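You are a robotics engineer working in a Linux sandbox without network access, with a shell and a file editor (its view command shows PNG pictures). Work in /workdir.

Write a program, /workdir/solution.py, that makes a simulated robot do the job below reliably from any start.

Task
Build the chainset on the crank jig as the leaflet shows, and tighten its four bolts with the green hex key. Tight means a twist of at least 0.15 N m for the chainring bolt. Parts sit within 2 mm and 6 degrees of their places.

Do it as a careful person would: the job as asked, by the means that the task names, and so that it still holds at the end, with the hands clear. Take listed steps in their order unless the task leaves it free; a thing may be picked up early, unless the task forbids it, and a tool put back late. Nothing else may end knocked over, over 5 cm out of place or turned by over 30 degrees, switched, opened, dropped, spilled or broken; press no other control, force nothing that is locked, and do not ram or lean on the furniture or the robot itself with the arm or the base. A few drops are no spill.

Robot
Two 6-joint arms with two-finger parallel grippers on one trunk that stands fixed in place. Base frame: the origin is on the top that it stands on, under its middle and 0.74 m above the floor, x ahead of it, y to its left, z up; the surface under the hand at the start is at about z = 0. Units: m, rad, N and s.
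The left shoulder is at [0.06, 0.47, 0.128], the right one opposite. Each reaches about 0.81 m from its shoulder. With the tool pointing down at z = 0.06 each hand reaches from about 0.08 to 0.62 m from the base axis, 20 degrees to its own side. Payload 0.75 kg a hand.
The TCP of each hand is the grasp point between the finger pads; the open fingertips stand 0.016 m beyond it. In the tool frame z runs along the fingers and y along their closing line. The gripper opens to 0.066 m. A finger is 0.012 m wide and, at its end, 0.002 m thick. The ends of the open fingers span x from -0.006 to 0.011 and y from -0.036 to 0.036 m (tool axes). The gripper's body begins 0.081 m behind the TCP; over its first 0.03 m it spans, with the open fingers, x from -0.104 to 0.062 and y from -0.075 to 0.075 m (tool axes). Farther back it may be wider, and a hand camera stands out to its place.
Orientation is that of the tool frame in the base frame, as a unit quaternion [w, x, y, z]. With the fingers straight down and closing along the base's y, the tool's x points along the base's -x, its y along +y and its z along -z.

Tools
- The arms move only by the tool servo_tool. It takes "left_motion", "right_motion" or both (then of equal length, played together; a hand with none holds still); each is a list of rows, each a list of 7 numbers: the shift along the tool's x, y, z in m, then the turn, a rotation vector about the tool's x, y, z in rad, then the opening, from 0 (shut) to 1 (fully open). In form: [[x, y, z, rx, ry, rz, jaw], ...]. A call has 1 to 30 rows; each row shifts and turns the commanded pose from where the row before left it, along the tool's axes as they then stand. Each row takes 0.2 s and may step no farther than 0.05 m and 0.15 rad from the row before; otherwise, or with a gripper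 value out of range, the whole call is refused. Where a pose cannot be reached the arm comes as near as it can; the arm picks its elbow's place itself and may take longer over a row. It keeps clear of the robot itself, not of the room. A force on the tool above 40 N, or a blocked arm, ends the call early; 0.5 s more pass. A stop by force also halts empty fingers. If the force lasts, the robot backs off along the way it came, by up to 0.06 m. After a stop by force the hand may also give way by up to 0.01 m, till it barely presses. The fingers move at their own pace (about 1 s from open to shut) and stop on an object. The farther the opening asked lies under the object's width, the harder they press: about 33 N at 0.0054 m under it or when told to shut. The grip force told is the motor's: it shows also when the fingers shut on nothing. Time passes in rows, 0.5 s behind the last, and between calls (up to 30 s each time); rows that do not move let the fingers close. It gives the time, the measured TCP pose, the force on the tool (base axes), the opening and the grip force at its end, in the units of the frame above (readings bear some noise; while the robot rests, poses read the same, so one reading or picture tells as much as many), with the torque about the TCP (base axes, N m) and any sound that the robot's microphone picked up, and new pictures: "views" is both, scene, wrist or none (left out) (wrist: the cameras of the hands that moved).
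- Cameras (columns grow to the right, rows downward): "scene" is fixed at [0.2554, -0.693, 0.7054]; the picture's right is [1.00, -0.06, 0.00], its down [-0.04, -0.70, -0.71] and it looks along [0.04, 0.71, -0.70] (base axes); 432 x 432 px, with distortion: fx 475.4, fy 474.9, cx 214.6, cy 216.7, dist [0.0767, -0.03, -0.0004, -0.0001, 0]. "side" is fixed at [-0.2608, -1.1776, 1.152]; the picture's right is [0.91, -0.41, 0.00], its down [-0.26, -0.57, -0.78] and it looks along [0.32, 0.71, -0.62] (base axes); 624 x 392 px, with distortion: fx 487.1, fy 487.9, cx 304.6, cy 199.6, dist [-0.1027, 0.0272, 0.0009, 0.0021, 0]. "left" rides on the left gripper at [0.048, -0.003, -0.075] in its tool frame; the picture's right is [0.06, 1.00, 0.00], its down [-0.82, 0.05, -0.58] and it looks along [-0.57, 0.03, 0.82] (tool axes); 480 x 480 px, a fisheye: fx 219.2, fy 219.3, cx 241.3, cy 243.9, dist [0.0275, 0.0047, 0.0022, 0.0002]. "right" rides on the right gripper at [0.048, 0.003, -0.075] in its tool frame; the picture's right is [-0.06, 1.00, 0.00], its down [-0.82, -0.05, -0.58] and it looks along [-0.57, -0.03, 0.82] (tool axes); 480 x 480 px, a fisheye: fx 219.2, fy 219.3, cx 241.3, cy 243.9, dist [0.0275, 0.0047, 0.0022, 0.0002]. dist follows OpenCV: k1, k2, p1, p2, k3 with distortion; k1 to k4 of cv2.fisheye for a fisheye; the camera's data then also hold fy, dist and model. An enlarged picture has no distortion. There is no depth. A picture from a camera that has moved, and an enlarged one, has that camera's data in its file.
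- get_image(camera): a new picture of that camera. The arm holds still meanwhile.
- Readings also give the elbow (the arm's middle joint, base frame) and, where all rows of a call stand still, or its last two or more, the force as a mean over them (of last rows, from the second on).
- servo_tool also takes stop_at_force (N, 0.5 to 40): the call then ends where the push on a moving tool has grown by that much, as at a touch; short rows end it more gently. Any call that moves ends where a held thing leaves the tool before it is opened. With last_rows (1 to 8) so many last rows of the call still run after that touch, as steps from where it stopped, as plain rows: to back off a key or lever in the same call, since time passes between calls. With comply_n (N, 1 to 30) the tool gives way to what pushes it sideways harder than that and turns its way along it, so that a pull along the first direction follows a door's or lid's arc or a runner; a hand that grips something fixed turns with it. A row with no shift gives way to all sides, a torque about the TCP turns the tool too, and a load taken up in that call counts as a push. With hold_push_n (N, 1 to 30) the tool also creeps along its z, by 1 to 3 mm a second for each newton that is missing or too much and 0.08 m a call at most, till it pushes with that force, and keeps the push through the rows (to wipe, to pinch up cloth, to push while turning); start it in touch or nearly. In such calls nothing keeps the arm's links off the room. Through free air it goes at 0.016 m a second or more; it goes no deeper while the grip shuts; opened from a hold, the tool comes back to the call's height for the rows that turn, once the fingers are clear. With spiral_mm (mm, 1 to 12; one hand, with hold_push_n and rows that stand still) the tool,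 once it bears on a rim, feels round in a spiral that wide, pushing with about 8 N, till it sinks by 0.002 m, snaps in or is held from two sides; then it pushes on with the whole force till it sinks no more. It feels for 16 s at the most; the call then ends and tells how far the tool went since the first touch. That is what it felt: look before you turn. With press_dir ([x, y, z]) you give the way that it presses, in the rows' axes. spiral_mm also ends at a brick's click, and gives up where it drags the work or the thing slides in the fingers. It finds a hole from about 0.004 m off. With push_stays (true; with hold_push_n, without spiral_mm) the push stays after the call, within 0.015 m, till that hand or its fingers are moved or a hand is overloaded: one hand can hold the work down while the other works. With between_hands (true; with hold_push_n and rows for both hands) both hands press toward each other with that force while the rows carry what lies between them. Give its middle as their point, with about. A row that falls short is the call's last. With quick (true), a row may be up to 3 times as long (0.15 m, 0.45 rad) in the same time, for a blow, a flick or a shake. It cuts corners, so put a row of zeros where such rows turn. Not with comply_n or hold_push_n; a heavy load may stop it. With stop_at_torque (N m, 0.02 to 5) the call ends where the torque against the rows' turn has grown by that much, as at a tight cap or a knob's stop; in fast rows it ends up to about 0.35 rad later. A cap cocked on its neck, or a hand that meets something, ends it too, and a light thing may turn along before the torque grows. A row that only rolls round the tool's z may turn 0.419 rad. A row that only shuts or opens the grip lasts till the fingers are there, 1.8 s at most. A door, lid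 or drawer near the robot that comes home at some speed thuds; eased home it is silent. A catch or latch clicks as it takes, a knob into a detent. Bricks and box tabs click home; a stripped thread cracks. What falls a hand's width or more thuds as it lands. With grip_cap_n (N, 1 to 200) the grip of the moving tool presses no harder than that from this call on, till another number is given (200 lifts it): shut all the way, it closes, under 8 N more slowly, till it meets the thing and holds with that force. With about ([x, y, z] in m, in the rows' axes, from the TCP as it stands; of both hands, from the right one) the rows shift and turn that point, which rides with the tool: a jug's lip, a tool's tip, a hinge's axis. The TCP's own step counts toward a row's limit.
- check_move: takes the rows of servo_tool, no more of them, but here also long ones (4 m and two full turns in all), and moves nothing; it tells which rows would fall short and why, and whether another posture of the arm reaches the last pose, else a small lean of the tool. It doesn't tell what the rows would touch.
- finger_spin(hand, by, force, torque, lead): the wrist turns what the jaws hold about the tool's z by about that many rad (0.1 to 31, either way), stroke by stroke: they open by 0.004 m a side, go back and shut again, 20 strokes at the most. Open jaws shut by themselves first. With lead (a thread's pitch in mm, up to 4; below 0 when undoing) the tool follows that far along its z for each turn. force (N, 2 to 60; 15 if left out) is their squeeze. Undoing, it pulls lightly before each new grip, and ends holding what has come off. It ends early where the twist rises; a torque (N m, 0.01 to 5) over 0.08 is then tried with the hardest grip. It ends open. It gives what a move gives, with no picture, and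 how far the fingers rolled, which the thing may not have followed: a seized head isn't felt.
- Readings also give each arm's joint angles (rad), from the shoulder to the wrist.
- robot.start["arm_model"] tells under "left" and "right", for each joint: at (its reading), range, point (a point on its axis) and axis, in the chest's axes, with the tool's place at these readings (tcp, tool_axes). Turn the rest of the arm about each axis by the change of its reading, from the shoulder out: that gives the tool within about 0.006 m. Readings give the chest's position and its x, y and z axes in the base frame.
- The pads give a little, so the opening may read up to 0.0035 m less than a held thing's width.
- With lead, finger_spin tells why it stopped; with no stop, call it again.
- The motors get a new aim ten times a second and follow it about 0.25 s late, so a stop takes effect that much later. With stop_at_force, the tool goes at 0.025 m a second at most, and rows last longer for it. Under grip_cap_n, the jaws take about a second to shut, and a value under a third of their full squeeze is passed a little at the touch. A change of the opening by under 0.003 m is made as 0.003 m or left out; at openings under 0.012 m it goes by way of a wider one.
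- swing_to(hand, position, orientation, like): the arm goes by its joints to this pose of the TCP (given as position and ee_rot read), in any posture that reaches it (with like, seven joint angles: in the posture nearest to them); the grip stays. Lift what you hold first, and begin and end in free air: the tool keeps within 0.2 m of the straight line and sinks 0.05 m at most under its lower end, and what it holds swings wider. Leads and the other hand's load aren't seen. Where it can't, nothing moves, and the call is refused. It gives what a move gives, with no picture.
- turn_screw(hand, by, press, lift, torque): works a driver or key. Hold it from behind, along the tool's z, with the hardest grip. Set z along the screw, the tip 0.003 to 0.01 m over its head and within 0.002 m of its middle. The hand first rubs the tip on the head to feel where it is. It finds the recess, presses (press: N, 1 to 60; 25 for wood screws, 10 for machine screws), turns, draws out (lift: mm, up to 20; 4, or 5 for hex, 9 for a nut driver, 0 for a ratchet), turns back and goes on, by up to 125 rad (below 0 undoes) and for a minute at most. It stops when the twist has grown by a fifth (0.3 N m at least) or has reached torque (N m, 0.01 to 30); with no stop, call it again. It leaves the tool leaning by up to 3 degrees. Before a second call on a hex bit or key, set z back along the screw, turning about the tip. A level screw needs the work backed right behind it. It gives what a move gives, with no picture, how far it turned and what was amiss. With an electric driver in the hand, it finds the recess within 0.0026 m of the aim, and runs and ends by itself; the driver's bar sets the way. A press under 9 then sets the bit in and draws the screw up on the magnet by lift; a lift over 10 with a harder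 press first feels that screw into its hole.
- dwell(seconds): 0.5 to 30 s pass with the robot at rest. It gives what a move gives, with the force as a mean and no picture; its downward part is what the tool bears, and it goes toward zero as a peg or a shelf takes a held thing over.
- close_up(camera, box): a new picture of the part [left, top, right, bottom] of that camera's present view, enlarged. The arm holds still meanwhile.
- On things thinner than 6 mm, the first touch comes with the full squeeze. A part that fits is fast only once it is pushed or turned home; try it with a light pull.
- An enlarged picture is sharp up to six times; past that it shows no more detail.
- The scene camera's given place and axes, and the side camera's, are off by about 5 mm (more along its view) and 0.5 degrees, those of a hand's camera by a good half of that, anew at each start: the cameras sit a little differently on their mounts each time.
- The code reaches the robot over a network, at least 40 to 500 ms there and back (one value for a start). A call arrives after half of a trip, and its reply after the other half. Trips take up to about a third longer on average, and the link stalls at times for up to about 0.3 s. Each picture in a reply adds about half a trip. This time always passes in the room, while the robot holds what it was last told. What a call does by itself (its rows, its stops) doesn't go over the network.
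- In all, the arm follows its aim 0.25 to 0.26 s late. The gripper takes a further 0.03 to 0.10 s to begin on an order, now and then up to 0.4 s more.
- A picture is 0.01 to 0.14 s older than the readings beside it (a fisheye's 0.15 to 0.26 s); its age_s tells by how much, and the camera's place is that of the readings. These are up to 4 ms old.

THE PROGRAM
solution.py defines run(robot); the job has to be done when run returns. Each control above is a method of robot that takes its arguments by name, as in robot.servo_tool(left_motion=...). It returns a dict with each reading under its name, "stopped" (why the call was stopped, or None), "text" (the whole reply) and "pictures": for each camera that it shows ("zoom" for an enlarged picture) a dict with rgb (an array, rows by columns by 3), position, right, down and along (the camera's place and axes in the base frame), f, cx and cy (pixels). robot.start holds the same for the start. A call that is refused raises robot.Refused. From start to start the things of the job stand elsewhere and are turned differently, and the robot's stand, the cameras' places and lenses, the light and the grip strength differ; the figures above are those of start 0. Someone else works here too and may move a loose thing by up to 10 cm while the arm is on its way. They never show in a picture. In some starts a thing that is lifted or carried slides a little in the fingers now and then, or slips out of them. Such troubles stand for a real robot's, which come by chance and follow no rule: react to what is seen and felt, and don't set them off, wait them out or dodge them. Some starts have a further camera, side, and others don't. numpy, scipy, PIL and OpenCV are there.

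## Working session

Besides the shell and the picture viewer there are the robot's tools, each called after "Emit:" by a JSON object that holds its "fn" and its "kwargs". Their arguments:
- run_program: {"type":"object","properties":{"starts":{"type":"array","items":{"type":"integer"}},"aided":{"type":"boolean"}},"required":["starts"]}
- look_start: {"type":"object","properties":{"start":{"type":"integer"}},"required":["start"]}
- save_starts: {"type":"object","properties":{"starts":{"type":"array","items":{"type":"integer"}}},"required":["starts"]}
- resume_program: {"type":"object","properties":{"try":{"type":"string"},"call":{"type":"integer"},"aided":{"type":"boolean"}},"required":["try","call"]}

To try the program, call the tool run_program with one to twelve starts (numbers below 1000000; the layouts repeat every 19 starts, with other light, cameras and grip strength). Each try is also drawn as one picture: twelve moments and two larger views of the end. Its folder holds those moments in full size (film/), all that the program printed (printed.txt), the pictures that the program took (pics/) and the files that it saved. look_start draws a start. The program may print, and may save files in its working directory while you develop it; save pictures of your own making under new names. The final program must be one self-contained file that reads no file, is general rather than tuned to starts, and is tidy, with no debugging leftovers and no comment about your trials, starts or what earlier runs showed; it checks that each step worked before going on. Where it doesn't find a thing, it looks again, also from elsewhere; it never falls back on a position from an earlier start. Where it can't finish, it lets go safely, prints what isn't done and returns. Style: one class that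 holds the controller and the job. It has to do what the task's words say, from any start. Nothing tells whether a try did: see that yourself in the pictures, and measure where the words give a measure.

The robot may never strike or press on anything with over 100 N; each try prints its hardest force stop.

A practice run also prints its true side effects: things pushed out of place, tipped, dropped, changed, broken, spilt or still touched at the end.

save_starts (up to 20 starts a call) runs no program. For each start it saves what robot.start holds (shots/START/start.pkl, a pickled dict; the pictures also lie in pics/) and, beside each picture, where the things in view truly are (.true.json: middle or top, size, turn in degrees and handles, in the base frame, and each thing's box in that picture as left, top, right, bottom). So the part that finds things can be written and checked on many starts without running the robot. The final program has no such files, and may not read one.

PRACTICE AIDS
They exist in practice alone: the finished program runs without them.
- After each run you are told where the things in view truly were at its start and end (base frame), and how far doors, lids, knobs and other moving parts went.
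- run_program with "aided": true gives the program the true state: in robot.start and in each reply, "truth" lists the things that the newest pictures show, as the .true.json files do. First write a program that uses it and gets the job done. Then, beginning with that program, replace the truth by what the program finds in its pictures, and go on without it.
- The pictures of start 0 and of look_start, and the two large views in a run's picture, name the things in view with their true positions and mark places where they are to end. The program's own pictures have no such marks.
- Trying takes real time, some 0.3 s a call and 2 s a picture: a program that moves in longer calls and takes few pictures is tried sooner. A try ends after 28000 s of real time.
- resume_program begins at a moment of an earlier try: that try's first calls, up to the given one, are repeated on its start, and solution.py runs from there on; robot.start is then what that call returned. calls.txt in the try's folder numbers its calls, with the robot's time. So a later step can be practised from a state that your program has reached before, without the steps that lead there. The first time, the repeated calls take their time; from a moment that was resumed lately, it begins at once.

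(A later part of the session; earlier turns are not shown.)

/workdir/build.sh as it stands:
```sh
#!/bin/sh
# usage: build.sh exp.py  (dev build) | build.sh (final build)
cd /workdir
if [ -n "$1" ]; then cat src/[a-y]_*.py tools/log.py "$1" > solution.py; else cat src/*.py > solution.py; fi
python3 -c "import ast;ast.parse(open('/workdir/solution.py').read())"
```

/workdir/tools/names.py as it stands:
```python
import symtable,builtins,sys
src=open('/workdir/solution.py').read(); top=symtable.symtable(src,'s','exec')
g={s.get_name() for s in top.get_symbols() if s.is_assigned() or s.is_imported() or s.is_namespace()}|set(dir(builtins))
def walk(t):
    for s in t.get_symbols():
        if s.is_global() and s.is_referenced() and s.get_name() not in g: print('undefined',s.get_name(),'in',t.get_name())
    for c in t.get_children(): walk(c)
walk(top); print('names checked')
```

```bash
cd /workdir; grep -v '~match' runs/043_start130/trace.txt | cut -c1-200 | head -110
```

```text
[545 0s] RESTORED /workdir/runs/042_start130/ck_0545.pkl 0.76
[545 0s] CHECKPOINT 16 starting bolt1
[545 0s] >start_bolt bolt1
[545 0s]  plan bolt1 ((<-61.9 -48.1 69.0 y0 t0.0> 0) ..36) 4 -> pick(left bolt1 cost 0.10 w13 gap5.0 tool<-91.8 35.3 30.7 y-139 t165.0>) (cpu 0.4)
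[545 0s]  >take bolt1 pick(left bolt1 cost 0.10 w13 gap5.0 tool<-91.8 35.3 30.7 y-139 t165.0>)
[547 988s]   travel left <-91.8 35.3 72.7 y-139 t165.0> -> None (cpu 0.1)
[548 988s]    measure left pic548 bolt1 <-107.1 22.2 20.0 y41 t89.3> (3.00 3.00 0.20 0.02 0.02 0.06) -> (<-104.9 18.9 20.0 y47 t89.3> 0.01) (cpu 0.1)
[548 988s]    measure left pic548 bolt1 <-80.3 19.3 14.8 y180 t71.0> (0.40 0.40 0.20 0.02 0.02 0.06) -> (<-80.3 19.2 14.8 y179 t70.9> 0.02) (cpu 0.1)
[548 988s]    measure left pic548 bolt1 <-98.5 18.9 18.5 y0 t90.0> (0.40 0.40 0.20 0.02 0.02 0.06) -> (<-100.3 16.8 18.1 y1 t90.2> 0.03) (cpu 0.0)
[548 988s]    measure left pic548 bolt1 <-95.9 31.3 18.5 y-10 t90.0> (0.40 0.40 0.20 0.02 0.02 0.06) -> (<-93.3 31.8 18.9 y-11 t89.8> 0.02) (cpu 0.0)
[548 988s]    measure left pic548 bolt1 <-96.9 27.7 18.5 y0 t90.0> (0.40 0.40 0.20 0.02 0.02 0.06) -> (<-96.6 29.6 18.7 y1 t89.7> 0.03) (cpu 0.0)
[548 988s]   identify left pic548 bolt1 [-98.78  29.39  20.15] 7.50 -> (None 0.00) (cpu 0.6)
[548 988s]   MISHAP bolt1 is no longer where it was in take
[548 988s] >recover
[551 993s] >start_bolt bolt1
[551 993s]  >search (bolt1)
[552 996s]    travel left <-64.0 37.4 200.4 y-176 t174.3> -> None (cpu 0.1)
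[552 996s]   hover [-104.   32.   12.] 280 0 -> left (cpu 0.3)
[554 996s]    measure left pic554 bolt1 <132.4 -29.8 43.5 y0 t180.0> (0.40 0.40 0.20 0.02 0.02 0.06) -> (<133.8 -29.6 44.9 y0 t177.5> 0.10) (cpu 0.0)
[554 996s]    measure left pic554 bolt1 <138.0 -26.3 32.0 y-170 t90.0> (0.40 0.40 0.20 0.02 0.02 0.06) -> (<138.0 -28.1 32.1 y-167 t90.1> 0.06) (cpu 0.0)
[554 996s]    measure left pic554 bolt1 <134.2 -26.6 32.0 y180 t90.0> (0.40 0.40 0.20 0.02 0.02 0.06) -> (<133.6 -24.6 31.5 y177 t90.3> 0.12) (cpu 0.0)
[554 996s]    measure left pic554 bolt1 <116.2 -34.2 28.3 y20 t71.0> (0.40 0.40 0.20 0.02 0.02 0.06) -> (<116.0 -34.8 28.2 y17 t70.9> 0.10) (cpu 0.0)
[554 996s]   identify left pic554 bolt1 [143.98 -34.6   30.5 ] 10 -> (<133.6 -24.6 31.5 y177 t90.3> 0.22) (cpu 0.9)
[555 996s]    measure left pic555 bolt1 <63.1 -54.9 32.0 y-10 t90.0> (0.40 0.40 0.20 0.02 0.02 0.06) -> (<64.5 -55.0 33.1 y-4 t89.8> 0.14) (cpu 0.0)
[555 996s]    measure left pic555 bolt1 <64.5 -66.4 32.0 y0 t90.0> (0.40 0.40 0.20 0.02 0.02 0.06) -> (<64.4 -66.9 32.0 y0 t90.0> 0.30) (cpu 0.0)
[555 996s]    measure left pic555 bolt1 <82.3 -65.6 28.3 y180 t71.0> (0.40 0.40 0.20 0.02 0.02 0.06) -> (<82.2 -68.4 28.6 y171 t71.6> 0.35) (cpu 0.0)
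[555 996s]    measure left pic555 bolt1 <84.9 -60.7 28.3 y160 t71.0> (0.40 0.40 0.20 0.02 0.02 0.06) -> (<85.8 -57.9 28.3 y170 t70.3> 0.12) (cpu 0.0)
[555 996s]   identify left pic555 bolt1 [ 63.09 -55.19  30.5 ] 10 -> (<82.2 -68.4 28.6 y171 t71.6> 0.26) (cpu 0.5)
[556 996s]    measure left pic556 bolt1 <33.1 -211.7 2.8 y120 t71.0> (0.40 0.40 0.20 0.02 0.02 0.06) -> (<32.8 -211.5 2.5 y119 t71.1> 0.00) (cpu 0.0)
[556 996s]    measure left pic556 bolt1 <26.8 -175.5 2.8 y-50 t71.0> (0.40 0.40 0.20 0.02 0.02 0.06) -> (<26.8 -174.8 2.1 y-53 t70.5> 0.22) (cpu 0.0)
[556 996s]    measure left pic556 bolt1 <29.5 -213.3 2.8 y120 t71.0> (0.40 0.40 0.20 0.02 0.02 0.06) -> (<29.0 -212.4 1.6 y120 t71.2> 0.01) (cpu 0.0)
[556 996s]    measure left pic556 bolt1 <41.5 -207.7 2.8 y120 t71.0> (0.40 0.40 0.20 0.02 0.02 0.06) -> (<41.4 -207.6 2.6 y121 t70.9> 0.00) (cpu 0.0)
[556 996s]   identify left pic556 bolt1 [  20.67 -198.28    5.  ] 10 -> (<26.8 -174.8 2.1 y-53 t70.5> 0.14) (cpu 0.5)
[557 996s]    measure left pic557 bolt1 <-113.3 -57.3 14.8 y100 t71.0> (0.40 0.40 0.20 0.02 0.02 0.06) -> (<-111.5 -57.4 14.9 y106 t71.8> 0.09) (cpu 0.0)
[557 996s]    measure left pic557 bolt1 <-120.0 -32.7 18.5 y-70 t90.0> (0.40 0.40 0.20 0.02 0.02 0.06) -> (<-120.2 -32.5 18.4 y-68 t89.5> 0.10) (cpu 0.0)
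[557 996s]    measure left pic557 bolt1 <-115.9 -56.6 14.8 y90 t71.0> (0.40 0.40 0.20 0.02 0.02 0.06) -> (<-117.0 -56.6 14.9 y86 t71.1> 0.12) (cpu 0.0)
[557 996s]    measure left pic557 bolt1 <-116.3 -32.0 18.5 y-90 t90.0> (0.40 0.40 0.20 0.02 0.02 0.06) -> (<-119.1 -31.4 18.6 y-80 t90.0> 0.09) (cpu 0.0)
[557 996s]   identify left pic557 bolt1 [-131.07  -58.23   17.  ] 10 -> (<-120.2 -32.5 18.4 y-68 t89.5> 0.17) (cpu 0.5)
[558 996s]    measure left pic558 bolt1 <25.2 -215.8 6.5 y120 t90.0> (0.40 0.40 0.20 0.02 0.02 0.06) -> (<24.3 -214.5 4.4 y119 t90.0> 0.02) (cpu 0.0)
[558 996s]    measure left pic558 bolt1 <10.9 -182.9 2.8 y-70 t71.0> (0.40 0.40 0.20 0.02 0.02 0.06) -> (<11.1 -182.2 1.9 y-71 t70.6> 0.14) (cpu 0.0)
[558 996s]    measure left pic558 bolt1 <12.1 -218.1 2.8 y120 t71.0> (0.40 0.40 0.20 0.02 0.02 0.06) -> (<11.6 -217.5 1.8 y120 t71.1> 0.01) (cpu 0.0)
[558 996s]    measure left pic558 bolt1 <28.3 -214.3 6.5 y130 t90.0> (0.40 0.40 0.20 0.02 0.02 0.06) -> (<27.5 -212.9 4.3 y129 t90.1> 0.02) (cpu 0.0)
[558 996s]   identify left pic558 bolt1 [   4.46 -202.7     5.  ] 10 -> (<11.1 -182.2 1.9 y-71 t70.6> 0.10) (cpu 0.5)
[559 996s]    measure left pic559 bolt1 <61.6 -22.4 18.5 y0 t90.0> (0.40 0.40 0.20 0.02 0.02 0.06) -> (<62.3 -22.8 19.0 y-1 t89.9> 0.17) (cpu 0.0)
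[559 996s]    measure left pic559 bolt1 <61.8 -19.7 18.5 y-10 t90.0> (0.40 0.40 0.20 0.02 0.02 0.06) -> (<61.5 -20.1 18.5 y-1 t90.4> 0.13) (cpu 0.0)
[559 996s]    measure left pic559 bolt1 <44.8 -22.4 18.5 y0 t90.0> (0.40 0.40 0.20 0.02 0.02 0.06) -> (<44.9 -22.9 18.6 y-1 t90.3> 0.19) (cpu 0.0)
[559 996s]    measure left pic559 bolt1 <62.8 -24.2 14.8 y10 t71.0> (0.40 0.40 0.20 0.02 0.02 0.06) -> (<62.6 -23.9 14.7 y4 t70.8> 0.18) (cpu 0.0)
[559 996s]   identify left pic559 bolt1 [ 52.8  -33.13  30.5 ] 10 -> (<62.6 -23.9 14.7 y4 t70.8> 0.11) (cpu 0.8)
[560 996s]    measure left pic560 bolt1 <-119.7 -42.1 18.5 y40 t90.0> (0.40 0.40 0.20 0.02 0.02 0.06) -> (<-119.5 -42.0 18.4 y41 t88.8> 0.48) (cpu 0.0)
[560 996s]    measure left pic560 bolt1 <-118.4 -40.2 14.8 y40 t71.0> (0.40 0.40 0.20 0.02 0.02 0.06) -> (<-117.8 -41.4 15.6 y44 t74.6> 0.35) (cpu 0.0)
[560 996s]    measure left pic560 bolt1 <-122.8 -37.8 18.5 y30 t90.0> (0.40 0.40 0.20 0.02 0.02 0.06) -> (<-123.0 -37.9 18.3 y35 t89.5> 0.22) (cpu 0.0)
[560 996s]    measure left pic560 bolt1 <-116.3 -42.2 14.8 y50 t71.0> (0.40 0.40 0.20 0.02 0.02 0.06) -> (<-117.7 -41.4 15.7 y44 t74.5> 0.34) (cpu 0.0)
[560 996s]   identify left pic560 bolt1 [-110.46  -34.67   17.  ] 10 -> (<-119.5 -42.0 18.4 y41 t88.8> 0.57) (cpu 0.5)
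[561 996s]    measure left pic561 bolt1 <-42.8 7.9 30.0 y0 t180.0> (0.40 0.40 0.20 0.02 0.02 0.06) -> (<-44.5 8.6 30.0 y0 t177.8> 0.11) (cpu 0.0)
[561 996s]    measure left pic561 bolt1 <-61.2 11.0 18.5 y-10 t90.0> (0.40 0.40 0.20 0.02 0.02 0.06) -> (<-60.2 9.8 18.6 y-6 t90.1> 0.09) (cpu 0.0)
[561 996s]    measure left pic561 bolt1 <-84.4 8.4 18.5 y10 t90.0> (0.40 0.40 0.20 0.02 0.02 0.06) -> (<-84.7 7.8 18.6 y15 t90.3> 0.06) (cpu 0.0)
[561 996s]    measure left pic561 bolt1 <-87.5 0.8 18.5 y30 t90.0> (0.40 0.40 0.20 0.02 0.02 0.06) -> (<-87.4 0.7 18.5 y32 t90.1> 0.05) (cpu 0.0)
[561 996s]   identify left pic561 bolt1 [-60.4    0.66  17.  ] 10 -> (<-60.2 9.8 18.6 y-6 t90.1> 0.06) (cpu 0.6)
[562 996s]    measure left pic562 bolt1 <-43.6 7.3 30.0 y0 t180.0> (0.40 0.40 0.20 0.02 0.02 0.06) -> (<-42.4 8.9 30.4 y-1 t177.7> 0.10) (cpu 0.0)
[562 996s]    measure left pic562 bolt1 <-57.0 17.7 18.5 y0 t90.0> (0.40 0.40 0.20 0.02 0.02 0.06) -> (<-57.5 17.5 18.8 y14 t90.2> 0.07) (cpu 0.0)
[562 996s]    measure left pic562 bolt1 <-84.4 8.1 18.5 y10 t90.0> (0.40 0.40 0.20 0.02 0.02 0.06) -> (<-85.6 8.3 18.6 y12 t90.0> 0.05) (cpu 0.0)
[562 996s]    measure left pic562 bolt1 <-55.6 6.5 18.5 y10 t90.0> (0.40 0.40 0.20 0.02 0.02 0.06) -> (<-55.4 7.8 18.8 y3 t90.1> 0.11) (cpu 0.0)
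[562 996s]   identify left pic562 bolt1 [-60.4   16.86  17.  ] 10 -> (<-55.4 7.8 18.8 y3 t90.1> 0.02) (cpu 0.5)
[563 996s]    measure left pic563 bolt1 <-26.4 -150.3 18.5 y10 t90.0> (0.40 0.40 0.20 0.02 0.02 0.06) -> (<-25.8 -150.5 18.8 y9 t89.8> 0.17) (cpu 0.0)
[563 996s]    measure left pic563 bolt1 <-30.0 -151.1 18.5 y10 t90.0> (0.40 0.40 0.20 0.02 0.02 0.06) -> (<-30.3 -151.2 19.5 y3 t89.4> 0.13) (cpu 0.0)
[563 996s]    measure left pic563 bolt1 <-11.7 -152.2 14.8 y170 t71.0> (0.40 0.40 0.20 0.02 0.02 0.06) -> (<-12.5 -153.1 15.1 y168 t71.2> 0.06) (cpu 0.0)
[563 996s]    measure left pic563 bolt1 <-28.2 -146.0 14.8 y50 t71.0> (0.40 0.40 0.20 0.02 0.02 0.06) -> (<-27.9 -146.6 14.7 y52 t71.2> 0.09) (cpu 0.0)
[563 996s]   identify left pic563 bolt1 [  -5.93 -148.03   17.  ] 10 -> (<-25.8 -150.5 18.8 y9 t89.8> 0.13) (cpu 0.6)
[564 1010s]    travel left <-114.1 10.7 110.4 y-138 t174.3> -> None (cpu 0.1)
[564 1010s]   hover [-141.99  -18.52   10.84] 190 0 -> left (cpu 0.3)
[565 1010s]    measure left pic565 bolt1 <-120.4 -42.9 18.5 y40 t90.0> (0.40 0.40 0.20 0.02 0.02 0.06) -> (<-120.2 -43.0 19.1 y41 t90.4> 0.46) (cpu 0.0)
[565 1010s]    measure left pic565 bolt1 <-119.1 -41.7 14.8 y40 t71.0> (0.40 0.40 0.20 0.02 0.02 0.06) -> (<-119.6 -42.8 16.5 y42 t78.4> 0.37) (cpu 0.1)
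[565 1010s]    measure left pic565 bolt1 <-98.7 -24.7 18.5 y-140 t90.0> (0.40 0.40 0.20 0.02 0.02 0.06) -> (<-98.6 -25.0 18.8 y-141 t90.6> 0.31) (cpu 0.0)
[565 1010s]    measure left pic565 bolt1 <-123.9 -39.3 18.5 y30 t90.0> (0.40 0.40 0.20 0.02 0.02 0.06) -> (<-121.0 -42.0 18.6 y42 t90.3> 0.38) (cpu 0.0)
[565 1010s]   identify left pic565 bolt1 [-111.1   -34.83   18.68] 12 -> (<-120.2 -43.0 19.1 y41 t90.4> 0.53) (cpu 0.6)
[565 1010s]  =search True
[565 1010s] =start_bolt False
[565 1010s] >start_bolt bolt1
[565 1010s]  plan bolt1 ((<-61.9 -48.1 69.0 y0 t0.0> 0) ..36) 4 -> None (cpu 0.1)
[565 1010s]  plan bolt1 ((<-61.9 -48.1 69.0 y0 t0.0> 0) ..972) -> pick(left bolt1 cost 5.74 w18 gap2.5 tool<-120.4 -29.0 31.8 y131 t135.0>) (cpu 0.1)
[565 1010s]  >take bolt1 pick(left bolt1 cost 5.74 w18 gap2.5 tool<-120.4 -29.0 31.8 y131 t135.0>)
[566 1018s]   travel left <-120.4 -29.0 73.8 y131 t135.0> -> None (cpu 0.1)
[567 1018s]    measure left pic567 bolt1 <-120.2 -43.0 19.1 y41 t90.4> (3.00 3.00 0.20 0.02 0.02 0.06) -> (<-120.5 -41.9 19.0 y41 t89.7> 0.54) (cpu 0.1)
[567 1018s]    measure left pic567 bolt1 <-119.5 -42.9 18.5 y40 t90.0> (0.40 0.40 0.20 0.02 0.02 0.06) -> (<-120.3 -42.1 18.8 y41 t89.7> 0.54) (cpu 0.0)
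[567 1018s]    measure left pic567 bolt1 <-117.4 -44.6 18.5 y50 t90.0> (0.40 0.40 0.20 0.02 0.02 0.06) -> (<-119.8 -42.2 18.4 y44 t87.4> 0.57) (cpu 0.0)
[567 1018s]    measure left pic567 bolt1 <-120.5 -41.9 19.0 y41 t89.7> (0.40 0.40 0.20 0.02 0.02 0.06) -> (<-120.5 -41.9 19.0 y41 t89.6> 0.54) (cpu 0.0)
[567 1018s]    measure left pic567 bolt1 <-122.7 -39.3 18.5 y40 t90.0> (0.40 0.40 0.20 0.02 0.02 0.06) -> (<-122.8 -39.2 18.8 y43 t89.2> 0.39) (cpu 0.0)
[567 1018s]   identify left pic567 bolt1 [-111.87  -35.82   18.99] 7.50 -> (<-119.8 -42.2 18.4 y44 t87.4> 0.56) (cpu 0.6)
[569 1020s]    measure left pic569 bolt1 <-119.8 -42.2 18.4 y44 t87.4> (0.70 0.70 0.20 0.02 0.02 0.06) -> (<-120.2 -42.2 18.6 y41 t89.2> 0.48) (cpu 0.0)
[569 1020s]    measure left pic569 bolt1 <-120.2 -42.2 18.6 y41 t89.2> (0.40 0.40 0.20 0.02 0.02 0.06) -> (<-120.2 -42.3 18.6 y41 t89.4> 0.48) (cpu 0.0)
[569 1020s]    measure left pic569 bolt1 <-120.1 -42.4 18.5 y40 t90.0> (0.40 0.40 0.20 0.02 0.02 0.06) -> (<-120.1 -42.4 18.6 y41 t89.5> 0.48) (cpu 0.0)
[569 1020s]    measure left pic569 bolt1 <-117.9 -43.8 18.5 y50 t90.0> (0.40 0.40 0.20 0.02 0.02 0.06) -> (<-119.7 -42.4 18.6 y44 t88.6> 0.49) (cpu 0.0)
[569 1020s]    measure left pic569 bolt1 <-124.1 -38.0 18.5 y40 t90.0> (0.40 0.40 0.20 0.02 0.02 0.06) -> (<-123.3 -38.9 19.0 y43 t90.1> 0.32) (cpu 0.0)
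[569 1020s]   identify left pic569 bolt1 [-111.9   -34.62   18.92] 1.75 -> (<-120.2 -42.3 18.6 y41 t89.4> 0.48) (cpu 0.6)
[571 1023s]   settle left True 1 [0.5  2.34 7.76]
[572 1025s]   sink left 1 [-0.23  0.29  0.11] F (-0.10 0.00 1.40)
[573 1026s]   jaw left 0 -> 7.10 F 20.00
[573 1026s]   MISHAP the fingers missed bolt1 in take
[573 1026s] >recover
[575 1028s]  jaw left 14.10 -> 14.00 F 0.10
[577 1031s] >start_bolt bolt1
[577 1031s]  plan bolt1 ((<-61.9 -48.1 69.0 y0 t0.0> 0) ..36) 4 -> None (cpu 0.2)
[577 1031s]  plan bolt1 ((<-61.9 -48.1 69.0 y0 t0.0> 0) ..972) -> pick(left bolt1 cost 6.77 w18 gap2.5 tool<-120.5 -28.2 31.5 y131 t135.0>) (cpu 0.2)
[577 1031s]  >take bolt1 pick(left bolt1 cost 6.77 w18 gap2.5 tool<-120.5 -28.2 31.5 y131 t135.0>)
[578 1035s]   travel left <-120.5 -28.2 73.5 y131 t135.0> -> None (cpu 0.1)
[579 1035s]    measure left pic579 bolt1 <-120.2 -42.3 18.6 y41 t89.4> (3.00 3.00 0.20 0.02 0.02 0.06) -> (<-120.0 -48.5 18.3 y50 t89.1> 0.58) (cpu 0.1)
[579 1035s]    measure left pic579 bolt1 <-119.7 -49.1 18.5 y50 t90.0> (0.40 0.40 0.20 0.02 0.02 0.06) -> (<-119.8 -48.7 18.2 y50 t89.1> 0.58) (cpu 0.0)
[579 1035s]    measure left pic579 bolt1 <-120.0 -48.5 18.3 y50 t89.1> (0.40 0.40 0.20 0.02 0.02 0.06) -> (<-119.8 -48.7 18.2 y50 t89.0> 0.58) (cpu 0.0)
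[579 1035s]    measure left pic579 bolt1 <-122.9 -45.5 18.5 y50 t90.0> (0.40 0.40 0.20 0.02 0.02 0.06) -> (<-123.8 -44.3 19.9 y46 t93.0> 0.43) (cpu 0.0)
[579 1035s]    measure left pic579 bolt1 <-119.4 -45.7 14.8 y60 t71.0> (0.40 0.40 0.20 0.02 0.02 0.06) -> (<-120.8 -45.8 15.3 y52 t76.1> 0.20) (cpu 0.0)
```

```bash
cd /workdir; grep -v '~match\| measure ' runs/043_start130/trace.txt | awk -F'[][ ]' '$2>=579 && $2<=640' | cut -c1-170 | grep -v 'grip \|twist\|travel' | head -70
```

```text
[579 1035s]   identify left pic579 bolt1 [-111.89  -35.02   18.74] 7.50 -> (<-119.8 -48.7 18.2 y50 t89.1> 0.60) (cpu 0.6)
[579 1035s]   MISHAP bolt1 has moved in take
[579 1035s] >recover
[582 1039s] >start_bolt bolt1
[582 1039s]  plan bolt1 ((<-61.9 -48.1 69.0 y0 t0.0> 0) ..36) 4 -> None (cpu 0.2)
[582 1039s]  plan bolt1 ((<-61.9 -48.1 69.0 y0 t0.0> 0) ..972) -> None (cpu 0.2)
[582 1039s]  >take bolt1 None
[582 1039s]   >draw_out bolt1
[587 1055s]    sink left 1 [0.26 0.09 1.04] F (-0.60 0.30 0.10)
[588 1057s]    jaw left 0 -> 18.20 F 20.30
[590 1061s]    jaw left 28 -> 28.30 F 0.00
[591 1063s] =start_bolt False
[591 1063s] >start_bolt bolt1
[591 1063s]  >search (bolt1)
[592 1069s]   hover [-160.  -16.   12.] 280 0 -> left (cpu 0.4)
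[594 1069s]   identify left pic594 bolt1 [-156.16  -16.47   17.  ] 10 -> (<-163.4 -23.2 14.9 y51 t69.7> 0.58) (cpu 0.6)
[595 1069s]   identify left pic595 bolt1 [-82.56  86.57  17.  ] 10 -> (<-95.3 88.9 18.4 y74 t90.6> 0.12) (cpu 0.6)
[596 1069s]   identify left pic596 bolt1 [-89.92  99.82  17.  ] 10 -> (<-85.5 113.5 14.6 y-90 t70.4> 0.19) (cpu 0.6)
[597 1069s]   identify left pic597 bolt1 [-95.81 151.35  17.  ] 10 -> (None 0.00) (cpu 0.9)
[598 1069s]   identify left pic598 bolt1 [   8.71 -138.66   17.  ] 10 -> (<-1.4 -138.9 18.5 y21 t89.3> 0.21) (cpu 0.6)
[599 1069s]   identify left pic599 bolt1 [-110.53  -53.28   17.  ] 10 -> (<-105.8 -51.3 18.7 y75 t90.3> 0.11) (cpu 0.6)
[600 1069s]   identify left pic600 bolt1 [-61.95   4.14  17.  ] 10 -> (<-70.6 1.7 18.1 y18 t90.3> 0.05) (cpu 0.6)
[601 1069s]   identify left pic601 bolt1 [-129.67  -85.66   17.  ] 10 -> (<-104.8 -106.4 14.8 y113 t70.6> 0.08) (cpu 0.6)
[602 1069s]   identify left pic602 bolt1 [-113.47  -95.97   17.  ] 10 -> (<-102.9 -106.1 18.6 y119 t90.5> 0.11) (cpu 0.5)
[603 1069s]   identify left pic603 bolt1 [-128.19  -59.16   17.  ] 10 -> (<-100.0 -40.3 15.0 y-128 t72.1> 0.11) (cpu 0.6)
[604 1082s]   hover [-156.9   -15.24   18.76] 190 0 -> left (cpu 0.3)
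[605 1082s]   identify left pic605 bolt1 [-156.9   -15.24   18.76] 12 -> (<-163.7 -23.3 15.4 y51 t69.9> 0.58) (cpu 0.6)
[605 1082s]  =search True
[605 1082s] =start_bolt False
[605 1082s] >start_bolt bolt1
[605 1082s]  plan bolt1 ((<-61.9 -48.1 69.0 y0 t0.0> 0) ..36) 4 -> pick(left bolt1 cost 0.01 w13 gap5.0 tool<-153.4 -10.7 30.7 y-129 t180.0>) (cpu 0.5)
[605 1082s]  >take bolt1 pick(left bolt1 cost 0.01 w13 gap5.0 tool<-153.4 -10.7 30.7 y-129 t180.0>)
[607 1086s]   identify left pic607 bolt1 [-157.21  -15.35   19.17] 7.50 -> (<-164.1 -23.6 15.8 y50 t70.1> 0.51) (cpu 0.6)
[609 1088s]   identify left pic609 bolt1 [-157.48  -15.6    19.51] 1.75 -> (<-164.0 -23.8 15.0 y51 t70.5> 0.42) (cpu 0.5)
[611 1091s]   settle left True 1 [2.21 1.53 9.36]
[612 1092s]   sink left 1 [0.73 0.2  0.85] F (-0.40 0.70 0.70)
[613 1094s]   jaw left 0 -> 12.20 F 20.10
[615 1096s]   check_load left <-163.6 -24.2 39.9 y51 t71.1> -> <-163.7 -23.8 40.1 y50 t71.0> (cpu 0.2)
[615 1096s] =start_bolt False
[615 1096s] >start_bolt bolt1
[615 1096s]  >fit_on left ((<-61.9 -48.1 69.0 y0 t0.0> 0) ..36)
[615 1096s]   >approach left ((<-61.9 -48.1 69.0 y0 t0.0> 0) ..36) (0) 16
[618 1104s]    check_load left <-61.9 -48.1 71.0 y-60 t0.0> -> <-61.5 -48.4 82.8 y-59 t0.1> (cpu 0.6)
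[618 1104s]   =approach place(0.11 <-61.9 -48.1 69.0 y-60 t0.0> drop 0)
[621 1116s]   stand_by right True [  95.38 -136.95  127.07]
[623 1116s]   check_load left <-61.9 -48.1 71.0 y-60 t0.0> -> <-62.4 -48.1 75.4 y-60 t0.0> (cpu 1.0)
[623 1116s]   >thread left <-61.9 -48.1 71.0 y-60 t0.0> 0.90 0.01
[624 1118s]    settle left True 1 [0.07 0.68 2.8 ]
[626 1121s]    sink left 2 [-0.42  0.42  2.77] F (-2.90 1.20 4.50)
[628 1121s]    check_load left <-61.9 -48.1 71.0 y-60 t0.0> True -> <-61.8 -47.5 69.1 y-60 t0.4> (cpu 1.0)
[628 1121s]   =thread True
[629 1123s]   >let_go left
[630 1124s]    jaw left 28.20 -> 28.30 F 0.00
[632 1128s]    jaw left 46 -> 46.20 F 0.10
[633 1128s]   check_seat right bolt1 <-61.9 -48.1 69.0 y-60 t0.0> -> True (cpu 0.4)
[633 1128s]  =fit_on True
[638 1152s]  check_height left bolt1 -> (7.83 -1.03) (cpu 0.4)
[640 1154s]  check_height left bolt1 -> (7.20 0.63) (cpu 0.4)
[640 1154s]  settle left True 0 [ 0.33 -0.28  0.64]
```

```bash
cd /workdir; for s in 129 132 133; do echo == $s; grep -n 'MISHAP\|check_seat.*False' runs/042_start$s/trace.txt | cut -c1-170; done
```

```text
== 129
448:[127 251s]  check_seat left guard <-35.0 -75.0 54.0 y0 t0.0> -> False (cpu 1.3)
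457:[129 255s] check_seat left guard <-35.0 -75.0 54.0 y0 t0.0> -> False (cpu 1.6)
515:[150 292s]  check_seat left guard <-35.0 -75.0 54.0 y0 t0.0> -> False (cpu 1.4)
524:[152 296s] check_seat left guard <-35.0 -75.0 54.0 y0 t0.0> -> False (cpu 1.5)
== 132
1048:[400 708s]   MISHAP bolt2 is no longer in its post in check_height
2080:[1032 1760s] check_seat left crank <-35.0 -75.0 38.0 y0 t0.0> -> False (cpu 1.5)
== 133
763:[265 436s]     MISHAP small is not to be seen in the fingers in measure_grip
```

```bash
cd /workdir; sed -n 395,590p runs/042_start129/trace.txt | grep -v '~match' | cut -c1-190 | grep -v 'travel' | head -120
```

```text
[106 208s]   grip left guard [  2.92  71.17  12.59 -31.05 176.83  -0.07]
[106 208s]  check_load left <-263.8 69.3 49.8 y-0 t0.1> -> <-263.5 69.3 49.4 y-0 t0.1> (cpu 0.4)
[106 208s] >fit_on left ((<-35.0 -75.0 54.0 y0 t0.0> 0))
[106 208s]  >approach left ((<-35.0 -75.0 54.0 y0 t0.0> 0)) (0 3 6) 31.00
[108 213s]    grip left guard [  2.95  71.12  12.56 -30.88 176.89   0.03]
[108 213s]   check_load left <-35.0 -75.0 71.0 y0 t0.0> -> <-37.0 -75.5 83.8 y0 t0.3> (cpu 1.3)
[108 213s]  =approach place(0.01 <-35.0 -75.0 54.0 y0 t0.0> drop 0)
[110 216s]   grip left guard [  2.92  71.16  12.55 -30.85 176.89   0.09]
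[110 216s]  check_load left <-35.0 -75.0 71.0 y0 t0.0> -> <-36.4 -74.3 75.0 y0 t0.6> (cpu 0.6)
[110 216s]  >thread left <-35.0 -75.0 71.0 y0 t0.0> 1.60 0.01
[115 222s]   settle left False 5 [ 0.65 -0.18  4.55]
[117 226s]   sink left 2 [1.23 0.17 2.38] F (-1.50 2.70 2.50)
[118 226s]    grip left guard [  2.86  71.16  12.35 -30.93 177.02  -0.07]
[118 226s]   check_load left <-35.0 -75.0 71.0 y0 t0.0> True -> <-33.5 -74.9 70.5 y0 t0.1> (cpu 1.3)
[120 234s]    grip left guard [  3.17  71.23  11.6  -30.71 177.24  -0.83]
[120 234s]   check_load left <-35.0 -75.0 71.0 y0 t0.0> True -> <-32.7 -75.5 70.3 y-0 t0.3> (cpu 1.3)
[122 242s]    grip left guard [   3.82   71.3    10.58   30.09 -177.39    1.9 ]
[122 242s]   check_load left <-35.0 -75.0 71.0 y0 t0.0> True -> <-33.8 -75.0 69.5 y0 t0.3> (cpu 1.2)
[122 242s]  =thread True
[123 246s]  >let_go left
[124 247s]   jaw left 33.70 -> 33.20 F 0.10
[126 251s]   jaw left 46 -> 45.60 F 0.00
[127 251s]   measure left pic127 guard <-35.0 -75.0 54.0 y0 t0.0> (0.60 0.60 2 0.02 0.02 0.01) -> (<-36.5 -75.9 65.8 y3 t5.0> 0.38) (cpu 0.1)
[127 251s]  check_seat left guard <-35.0 -75.0 54.0 y0 t0.0> -> False (cpu 1.3)
[127 251s] =fit_on True
[128 255s] hover [-35.  -75.   55.5] 230 -> left (cpu 0.3)
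[129 255s]  measure left pic129 guard <-35.0 -75.0 54.0 y0 t0.0> (0.60 0.60 2 0.02 0.02 0.01) -> (<-36.0 -75.8 64.8 y3 t3.4> 0.37) (cpu 0.1)
[129 255s] check_seat left guard <-35.0 -75.0 54.0 y0 t0.0> -> False (cpu 1.6)
[129 255s] plan guard ((<-35.0 -75.0 54.0 y0 t0.0> 0)) 7 -> pick(left guard cost 0.03 w19 gap5.0 tool<-3.5 -40.3 78.9 y-132 t180.0>) (cpu 0.7)
[129 255s] >take guard pick(left guard cost 0.03 w19 gap5.0 tool<-3.5 -40.3 78.9 y-132 t180.0>)
[131 261s]  measure left pic131 guard <-36.0 -75.8 64.8 y3 t3.4> [3.   3.   0.5  0.01 0.01 0.06] -> (<-35.8 -75.7 65.7 y3 t4.3> 0.36) (cpu 0.1)
[133 264s]  measure left pic133 guard <-35.8 -75.7 65.7 y3 t4.3> [0.7  0.7  0.3  0.01 0.01 0.02] -> (<-36.0 -75.7 66.6 y3 t5.4> 0.37) (cpu 0.1)
[135 268s]  settle left True 1 [ 1.57  0.62 10.24]
[136 270s]  sink left 1 [ 0.55 -0.13 -0.66] F (-1.40 3.60 0.90)
[137 272s]  jaw left 0 -> 17.40 F 21.20
[139 274s]   grip left guard [  48.74    0.42    7.16   67.33 -163.73   13.81]
[139 274s]  check_load left <-35.8 -76.0 91.0 y2 t5.3> -> <-35.8 -76.3 96.6 y3 t9.2> (cpu 1.4)
[139 274s] >fit_on left ((<-35.0 -75.0 54.0 y0 t0.0> 0))
[139 274s]  >approach left ((<-35.0 -75.0 54.0 y0 t0.0> 0)) (0 3 6) 31.00
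[141 277s]    grip left guard [  48.72    0.42    7.17   67.42 -163.73   14.25]
[141 277s]   check_load left <-35.0 -75.0 71.0 y0 t0.0> -> <-35.3 -74.4 86.5 y0 t0.5> (cpu 1.4)
[141 277s]  =approach place(2.02 <-35.0 -75.0 54.0 y0 t0.0> drop 0)
[143 280s]   grip left guard [  48.71    0.39    7.19   67.41 -163.76   14.42]
[143 280s]  check_load left <-35.0 -75.0 71.0 y0 t0.0> -> <-34.7 -75.3 74.6 y0 t0.1> (cpu 1.4)
[143 280s]  >thread left <-35.0 -75.0 71.0 y0 t0.0> 1.60 0.01
[143 280s]   settle left True 0 [ 0.28 -0.32  3.61]
[144 284s]   sink left 1 [-0.09 -0.49  0.83] F (0.50 0.30 1.10)
[145 284s]    grip left guard [  48.75    0.32    6.81   67.23 -163.69   14.14]
[145 284s]   check_load left <-35.0 -75.0 71.0 y0 t0.0> True -> <-34.9 -75.5 69.3 y0 t0.9> (cpu 0.5)
[145 284s]  =thread True
[146 287s]  >let_go left
[147 288s]   jaw left 33.40 -> 32.50 F 0.10
[149 292s]   jaw left 46 -> 46.50 F 0.00
[150 292s]   measure left pic150 guard <-35.0 -75.0 54.0 y0 t0.0> (0.60 0.60 2 0.02 0.02 0.01) -> (<-34.8 -74.6 59.3 y-0 t5.6> 0.56) (cpu 0.1)
[150 292s]  check_seat left guard <-35.0 -75.0 54.0 y0 t0.0> -> False (cpu 1.4)
[150 292s] =fit_on True
[151 296s] hover [-35.  -75.   55.5] 230 -> left (cpu 0.3)
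[152 296s]  measure left pic152 guard <-35.0 -75.0 54.0 y0 t0.0> (0.60 0.60 2 0.02 0.02 0.01) -> (<-35.0 -74.9 58.9 y0 t5.3> 0.56) (cpu 0.1)
[152 296s] check_seat left guard <-35.0 -75.0 54.0 y0 t0.0> -> False (cpu 1.5)
[152 296s] plan guard ((<-35.0 -75.0 54.0 y0 t0.0> 0)) 7 -> pick(left guard cost 0.03 w19 gap5.0 tool<-1.1 -41.0 75.8 y-135 t180.0>) (cpu 0.7)
[152 296s] >take guard pick(left guard cost 0.03 w19 gap5.0 tool<-1.1 -41.0 75.8 y-135 t180.0>)
[154 301s]  measure left pic154 guard <-35.0 -74.9 58.9 y0 t5.3> [3.   3.   0.5  0.01 0.01 0.06] -> (<-34.7 -74.5 59.2 y-0 t5.4> 0.54) (cpu 0.1)
[156 304s]  measure left pic156 guard <-34.7 -74.5 59.2 y-0 t5.4> [0.7  0.7  0.3  0.01 0.01 0.02] -> (<-34.9 -74.6 59.2 y0 t5.6> 0.54) (cpu 0.1)
[157 307s]  settle left True 0 [ 0.31 -0.09  8.91]
[158 309s]  sink left 1 [ 0.23 -0.15  0.97] F (-0.30 1.10 1.10)
[159 311s]  jaw left 0 -> 18.30 F 20.60
[161 313s]   grip left guard [ 47.36   0.07  17.17 -66.98 161.86  -5.71]
[161 313s]  check_load left <-34.8 -76.0 77.1 y-0 t4.7> -> <-34.3 -75.7 77.3 y0 t5.0> (cpu 1.4)
[161 313s] >fit_on left ((<-35.0 -75.0 54.0 y0 t0.0> 0))
[161 313s]  >approach left ((<-35.0 -75.0 54.0 y0 t0.0> 0)) (0 3 6) 31.00
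[163 316s]    grip left guard [ 47.29   0.01  17.7  -66.64 161.25  -6.07]
[163 316s]   check_load left <-35.0 -75.0 71.0 y0 t0.0> -> <-35.5 -74.6 82.5 y-0 t0.7> (cpu 1.4)
[163 316s]  =approach place(0.32 <-35.0 -75.0 54.0 y0 t0.0> drop 3)
[165 319s]   grip left guard [ 47.27   0.02  17.86 -66.52 160.99  -6.25]
[165 319s]  check_load left <-35.0 -75.0 71.0 y0 t0.0> -> <-33.7 -75.0 76.5 y0 t0.5> (cpu 1.4)
[165 319s]  >thread left <-35.0 -75.0 71.0 y0 t0.0> 1.60 0.01
[170 326s]   settle left False 5 [0.74 0.39 3.2 ]
[172 329s]   sink left 2 [-0.47 -0.03 -2.03] F (0.90 -3.00 1.50)
[173 329s]    grip left guard [ 47.35  -0.07  17.55 -66.56 161.17  -5.98]
[173 329s]   check_load left <-35.0 -75.0 71.0 y0 t0.0> True -> <-35.0 -74.8 66.1 y0 t0.6> (cpu 1.4)
[173 329s]  =thread True
[174 333s]  >let_go left
[175 334s]   jaw left 34.30 -> 34.40 F 0.00
[177 338s]   jaw left 46 -> 46.20 F 0.00
[178 338s]   measure left pic178 guard <-35.0 -75.0 54.0 y0 t0.0> (0.60 0.60 2 0.02 0.02 0.01) -> (<-35.0 -75.4 53.6 y0 t0.1> 0.53) (cpu 0.1)
[178 338s]  check_seat left guard <-35.0 -75.0 54.0 y0 t0.0> -> True (cpu 1.3)
[178 338s] =fit_on True
[178 338s] CHECKPOINT 7 fitting big
[178 338s] plan big ((<-35.0 -75.0 61.0 y0 t0.0> 0)) 7 -> pick(right big cost 0.63 w16 gap5.0 tool<199.1 13.3 37.0 y-20 t180.0>) (cpu 0.3)
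[178 338s] >take big pick(right big cost 0.63 w16 gap5.0 tool<199.1 13.3 37.0 y-20 t180.0>)
```

```bash
cd /workdir; sed -n 1020,1075p runs/042_start132/trace.txt | grep -v '~match' | cut -c1-190 | grep -v 'travel' | head -40; sed -n 2072,2095p runs/042_start132/trace.txt | cut -c1-190
```

```text
[387 682s]    sink left 2 [ 0.32 -0.59  2.73] F (-1.70 2.40 4.50)
[388 682s]     grip left bolt2 [ -7.64   0.24  23.93 166.56  -0.1   68.17]
[389 682s]     grip right bolt2 [ -7.79   0.18  23.63 166.52  -0.12  68.26]
[389 682s]    check_load left <-61.9 -101.9 71.0 y-100 t0.0> True -> <-62.0 -102.3 69.3 y-101 t0.5> (cpu 0.7)
[389 682s]   =thread True
[390 685s]   >let_go left
[391 686s]    jaw left 27.80 -> 27.70 F 0.10
[393 689s]    jaw left 46 -> 45.90 F 0.00
[394 689s]    measure right pic394 bolt2 <-61.9 -101.9 69.0 y-100 t0.0> (0.60 0.60 2 0.02 0.02 0.01) -> (<-61.3 -102.6 69.7 y-100 t0.3> 0.59) (cpu 0.0)
[394 689s]   check_seat right bolt2 <-61.9 -101.9 69.0 y-100 t0.0> -> True (cpu 0.4)
[394 689s]  =fit_on True
[398 706s]   measure left pic398 bolt2 <-61.9 -101.9 69.0 y-100 t0.0> (0.10 0.10 3 0.01 0.01 0.01) -> (<-61.7 -102.1 70.1 y-100 t0.9> 0.36) (cpu 0.0)
[398 706s]  check_height left bolt2 -> (7.86 -1.06) (cpu 0.3)
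[400 708s]   measure left pic400 bolt2 <-61.9 -101.9 70.1 y-100 t0.0> (0.10 0.10 3 0.01 0.01 0.01) -> (<-61.8 -102.3 69.8 y-100 t0.4> 0.25) (cpu 0.0)
[400 708s]   MISHAP bolt2 is no longer in its post in check_height
[400 708s] >recover
[403 712s] >start_bolt bolt2
[405 721s]  hover [ -61.87 -101.87   80.  ] 230 -> left (cpu 0.4)
[406 721s]   measure left pic406 bolt2 <-61.9 -101.9 69.0 y0 t0.0> (0.60 0.60 2 0.02 0.02 0.01) -> (<-62.2 -102.4 64.5 y-0 t1.9> 0.75) (cpu 0.0)
[406 721s]  check_seat left bolt2 <-61.9 -101.9 69.0 y0 t0.0> -> True (cpu 0.3)
[409 729s]   measure left pic409 bolt2 <-61.9 -101.9 69.0 y0 t0.0> (0.10 0.10 3 0.01 0.01 0.01) -> (<-61.8 -102.0 69.5 y-0 t0.8> 0.33) (cpu 0.0)
[409 729s]  check_height left bolt2 -> (7.31 -0.51) (cpu 0.3)
[411 732s]   measure left pic411 bolt2 <-61.9 -101.9 69.5 y0 t0.0> (0.10 0.10 3 0.01 0.01 0.01) -> (<-61.7 -102.3 69.9 y0 t0.5> 0.27) (cpu 0.0)
[411 732s]  check_height left bolt2 -> (7.72 -0.40) (cpu 0.3)
[412 733s]  settle left True 1 [ 0.15 -0.23  0.46]
[413 734s]  jaw left 10 -> 12.30 F 11.10
[414 736s]  sink left 1 [-0.21 -0.17  1.07] F (-0.80 3.70 2.50)
[415 740s]  twist 5.50 torque 0.03 roll 2.69 <-62.1 -102.2 96.2 y39 t179.3>
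[416 741s]  jaw left 22 -> 22.10 F 0.00
[417 745s]  twist -5.50 torque 0.01 roll -2.80 <-62.1 -102.0 95.0 y-6 t179.3>
[418 745s]   measure left pic418 bolt2 <-61.9 -101.9 69.9 y0 t0.0> (0.10 0.10 3 0.01 0.01 0.01) -> (<-61.7 -102.3 69.1 y0 t0.8> 0.30) (cpu 0.0)
[418 745s]  check_height left bolt2 -> (6.91 0.81) (cpu 0.3)
[1030 1754s]  travel right <430.3 -30.0 240.6 y-96 t179.8> -> None (cpu 0.1)
[1031 1760s]  travel left <52.6 -88.5 150.6 y156 t174.3> -> None (cpu 0.1)
[1031 1760s] hover [ 15. -75.  44.] 230 -> left (cpu 0.5)
[1032 1760s]  ~match 1032 take_bearings 13 score 0.38 n 3214 [ 0.36  0.75  0.92  0.   -0.13  0.16]
[1032 1760s]  ~match 1032 take_bearings 13 score 0.38 n 3221 [ 0.43  1.24  1.41  0.21 -0.16  0.18]
[1032 1760s]  ~match 1032 take_bearings 13 score 0.38 n 3221 [ 0.43  1.26  1.44  0.22 -0.16  0.18]
[1032 1760s]   ~match 1032 measure crank score 0.40 n 817 [ 1.33 -0.24  3.03 -0.29  1.83  0.24]
[1032 1760s]  measure left pic1032 crank <-35.0 -75.0 38.0 y0 t0.0> (0.60 0.60 2 0.02 0.02 0.01) -> (<-33.8 -75.5 42.6 y0 t1.9> 0.40) (cpu 0.1)
[1032 1760s] check_seat left crank <-35.0 -75.0 38.0 y0 t0.0> -> False (cpu 1.5)
[1033 1767s]  travel left <-351.3 91.8 220.5 y-96 t179.8> -> None (cpu 0.1)
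[1034 1771s]  travel right <99.5 -48.8 149.6 y-35 t174.3> -> None (cpu 0.1)
[1034 1771s] hover [130. -75.  44.] 230 -> right (cpu 0.4)
[1035 1771s]  ~match 1035 take_bearings 13 score 0.58 n 1621 [-0.41  0.04 -0.66 -0.04  0.01  0.08]
[1035 1771s]   ~match 1035 measure crank score 0.71 n 208 [ 0.02  0.76 -1.45  0.83  0.41 -0.1 ]
[1035 1771s]  measure right pic1035 crank <-35.0 -75.0 38.0 y0 t0.0> (0.60 0.60 2 0.02 0.02 0.01) -> (<-35.0 -74.1 36.9 y-0 t0.9> 0.71) (cpu 0.1)
[1035 1771s] check_seat right crank <-35.0 -75.0 38.0 y0 t0.0> -> True (cpu 0.5)
[1035 1771s] CHECKPOINT 23 end
[1036 1776s] travel right <430.3 -30.0 240.6 y-96 t179.8> -> None (cpu 0.1)
```

```bash
cd /workdir; export OMP_NUM_THREADS=1; ./build.sh; awk 'length>120' solution.py; python3 tools/names.py; python3 tools/dry.py 3 2>&1 | tail -8; cp solution.py keep/solution_v4.py; tail -5 solution.py
```

```text
names checked
== 3 calls 495 clock 1229 cpu 55 laydowns 0
    [178 452s] WARN right {'fing': -4.57} steer<steer<settle<pinch<pinch<take<advance
    [184 472s] WARN left {'lee': -0.03} steer<steer<travel<stand_by<fit_on<advance<start_bolt
    [219 570s] WARN right {'fing': -1.81} steer<steer<settle<pinch<pinch<take<advance
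    [220 572s] WARN right {'fing': -3.65} steer<steer<sink<pinch<pinch<take<advance
    [301 810s] WARN right {'fing': -25.43} steer<steer<slide<pinch<pinch<take<fetch_key
    [302 812s] WARN right {'fing': -28.68} steer<steer<slide<pinch<pinch<take<fetch_key
    warns 7
            print(f'Gave up, as {trouble}. Not done:', ', '.join(step[0] for step in to_do) or 'parking the hands')


def run(robot):
    ChainsetBuilder(robot).build()
```

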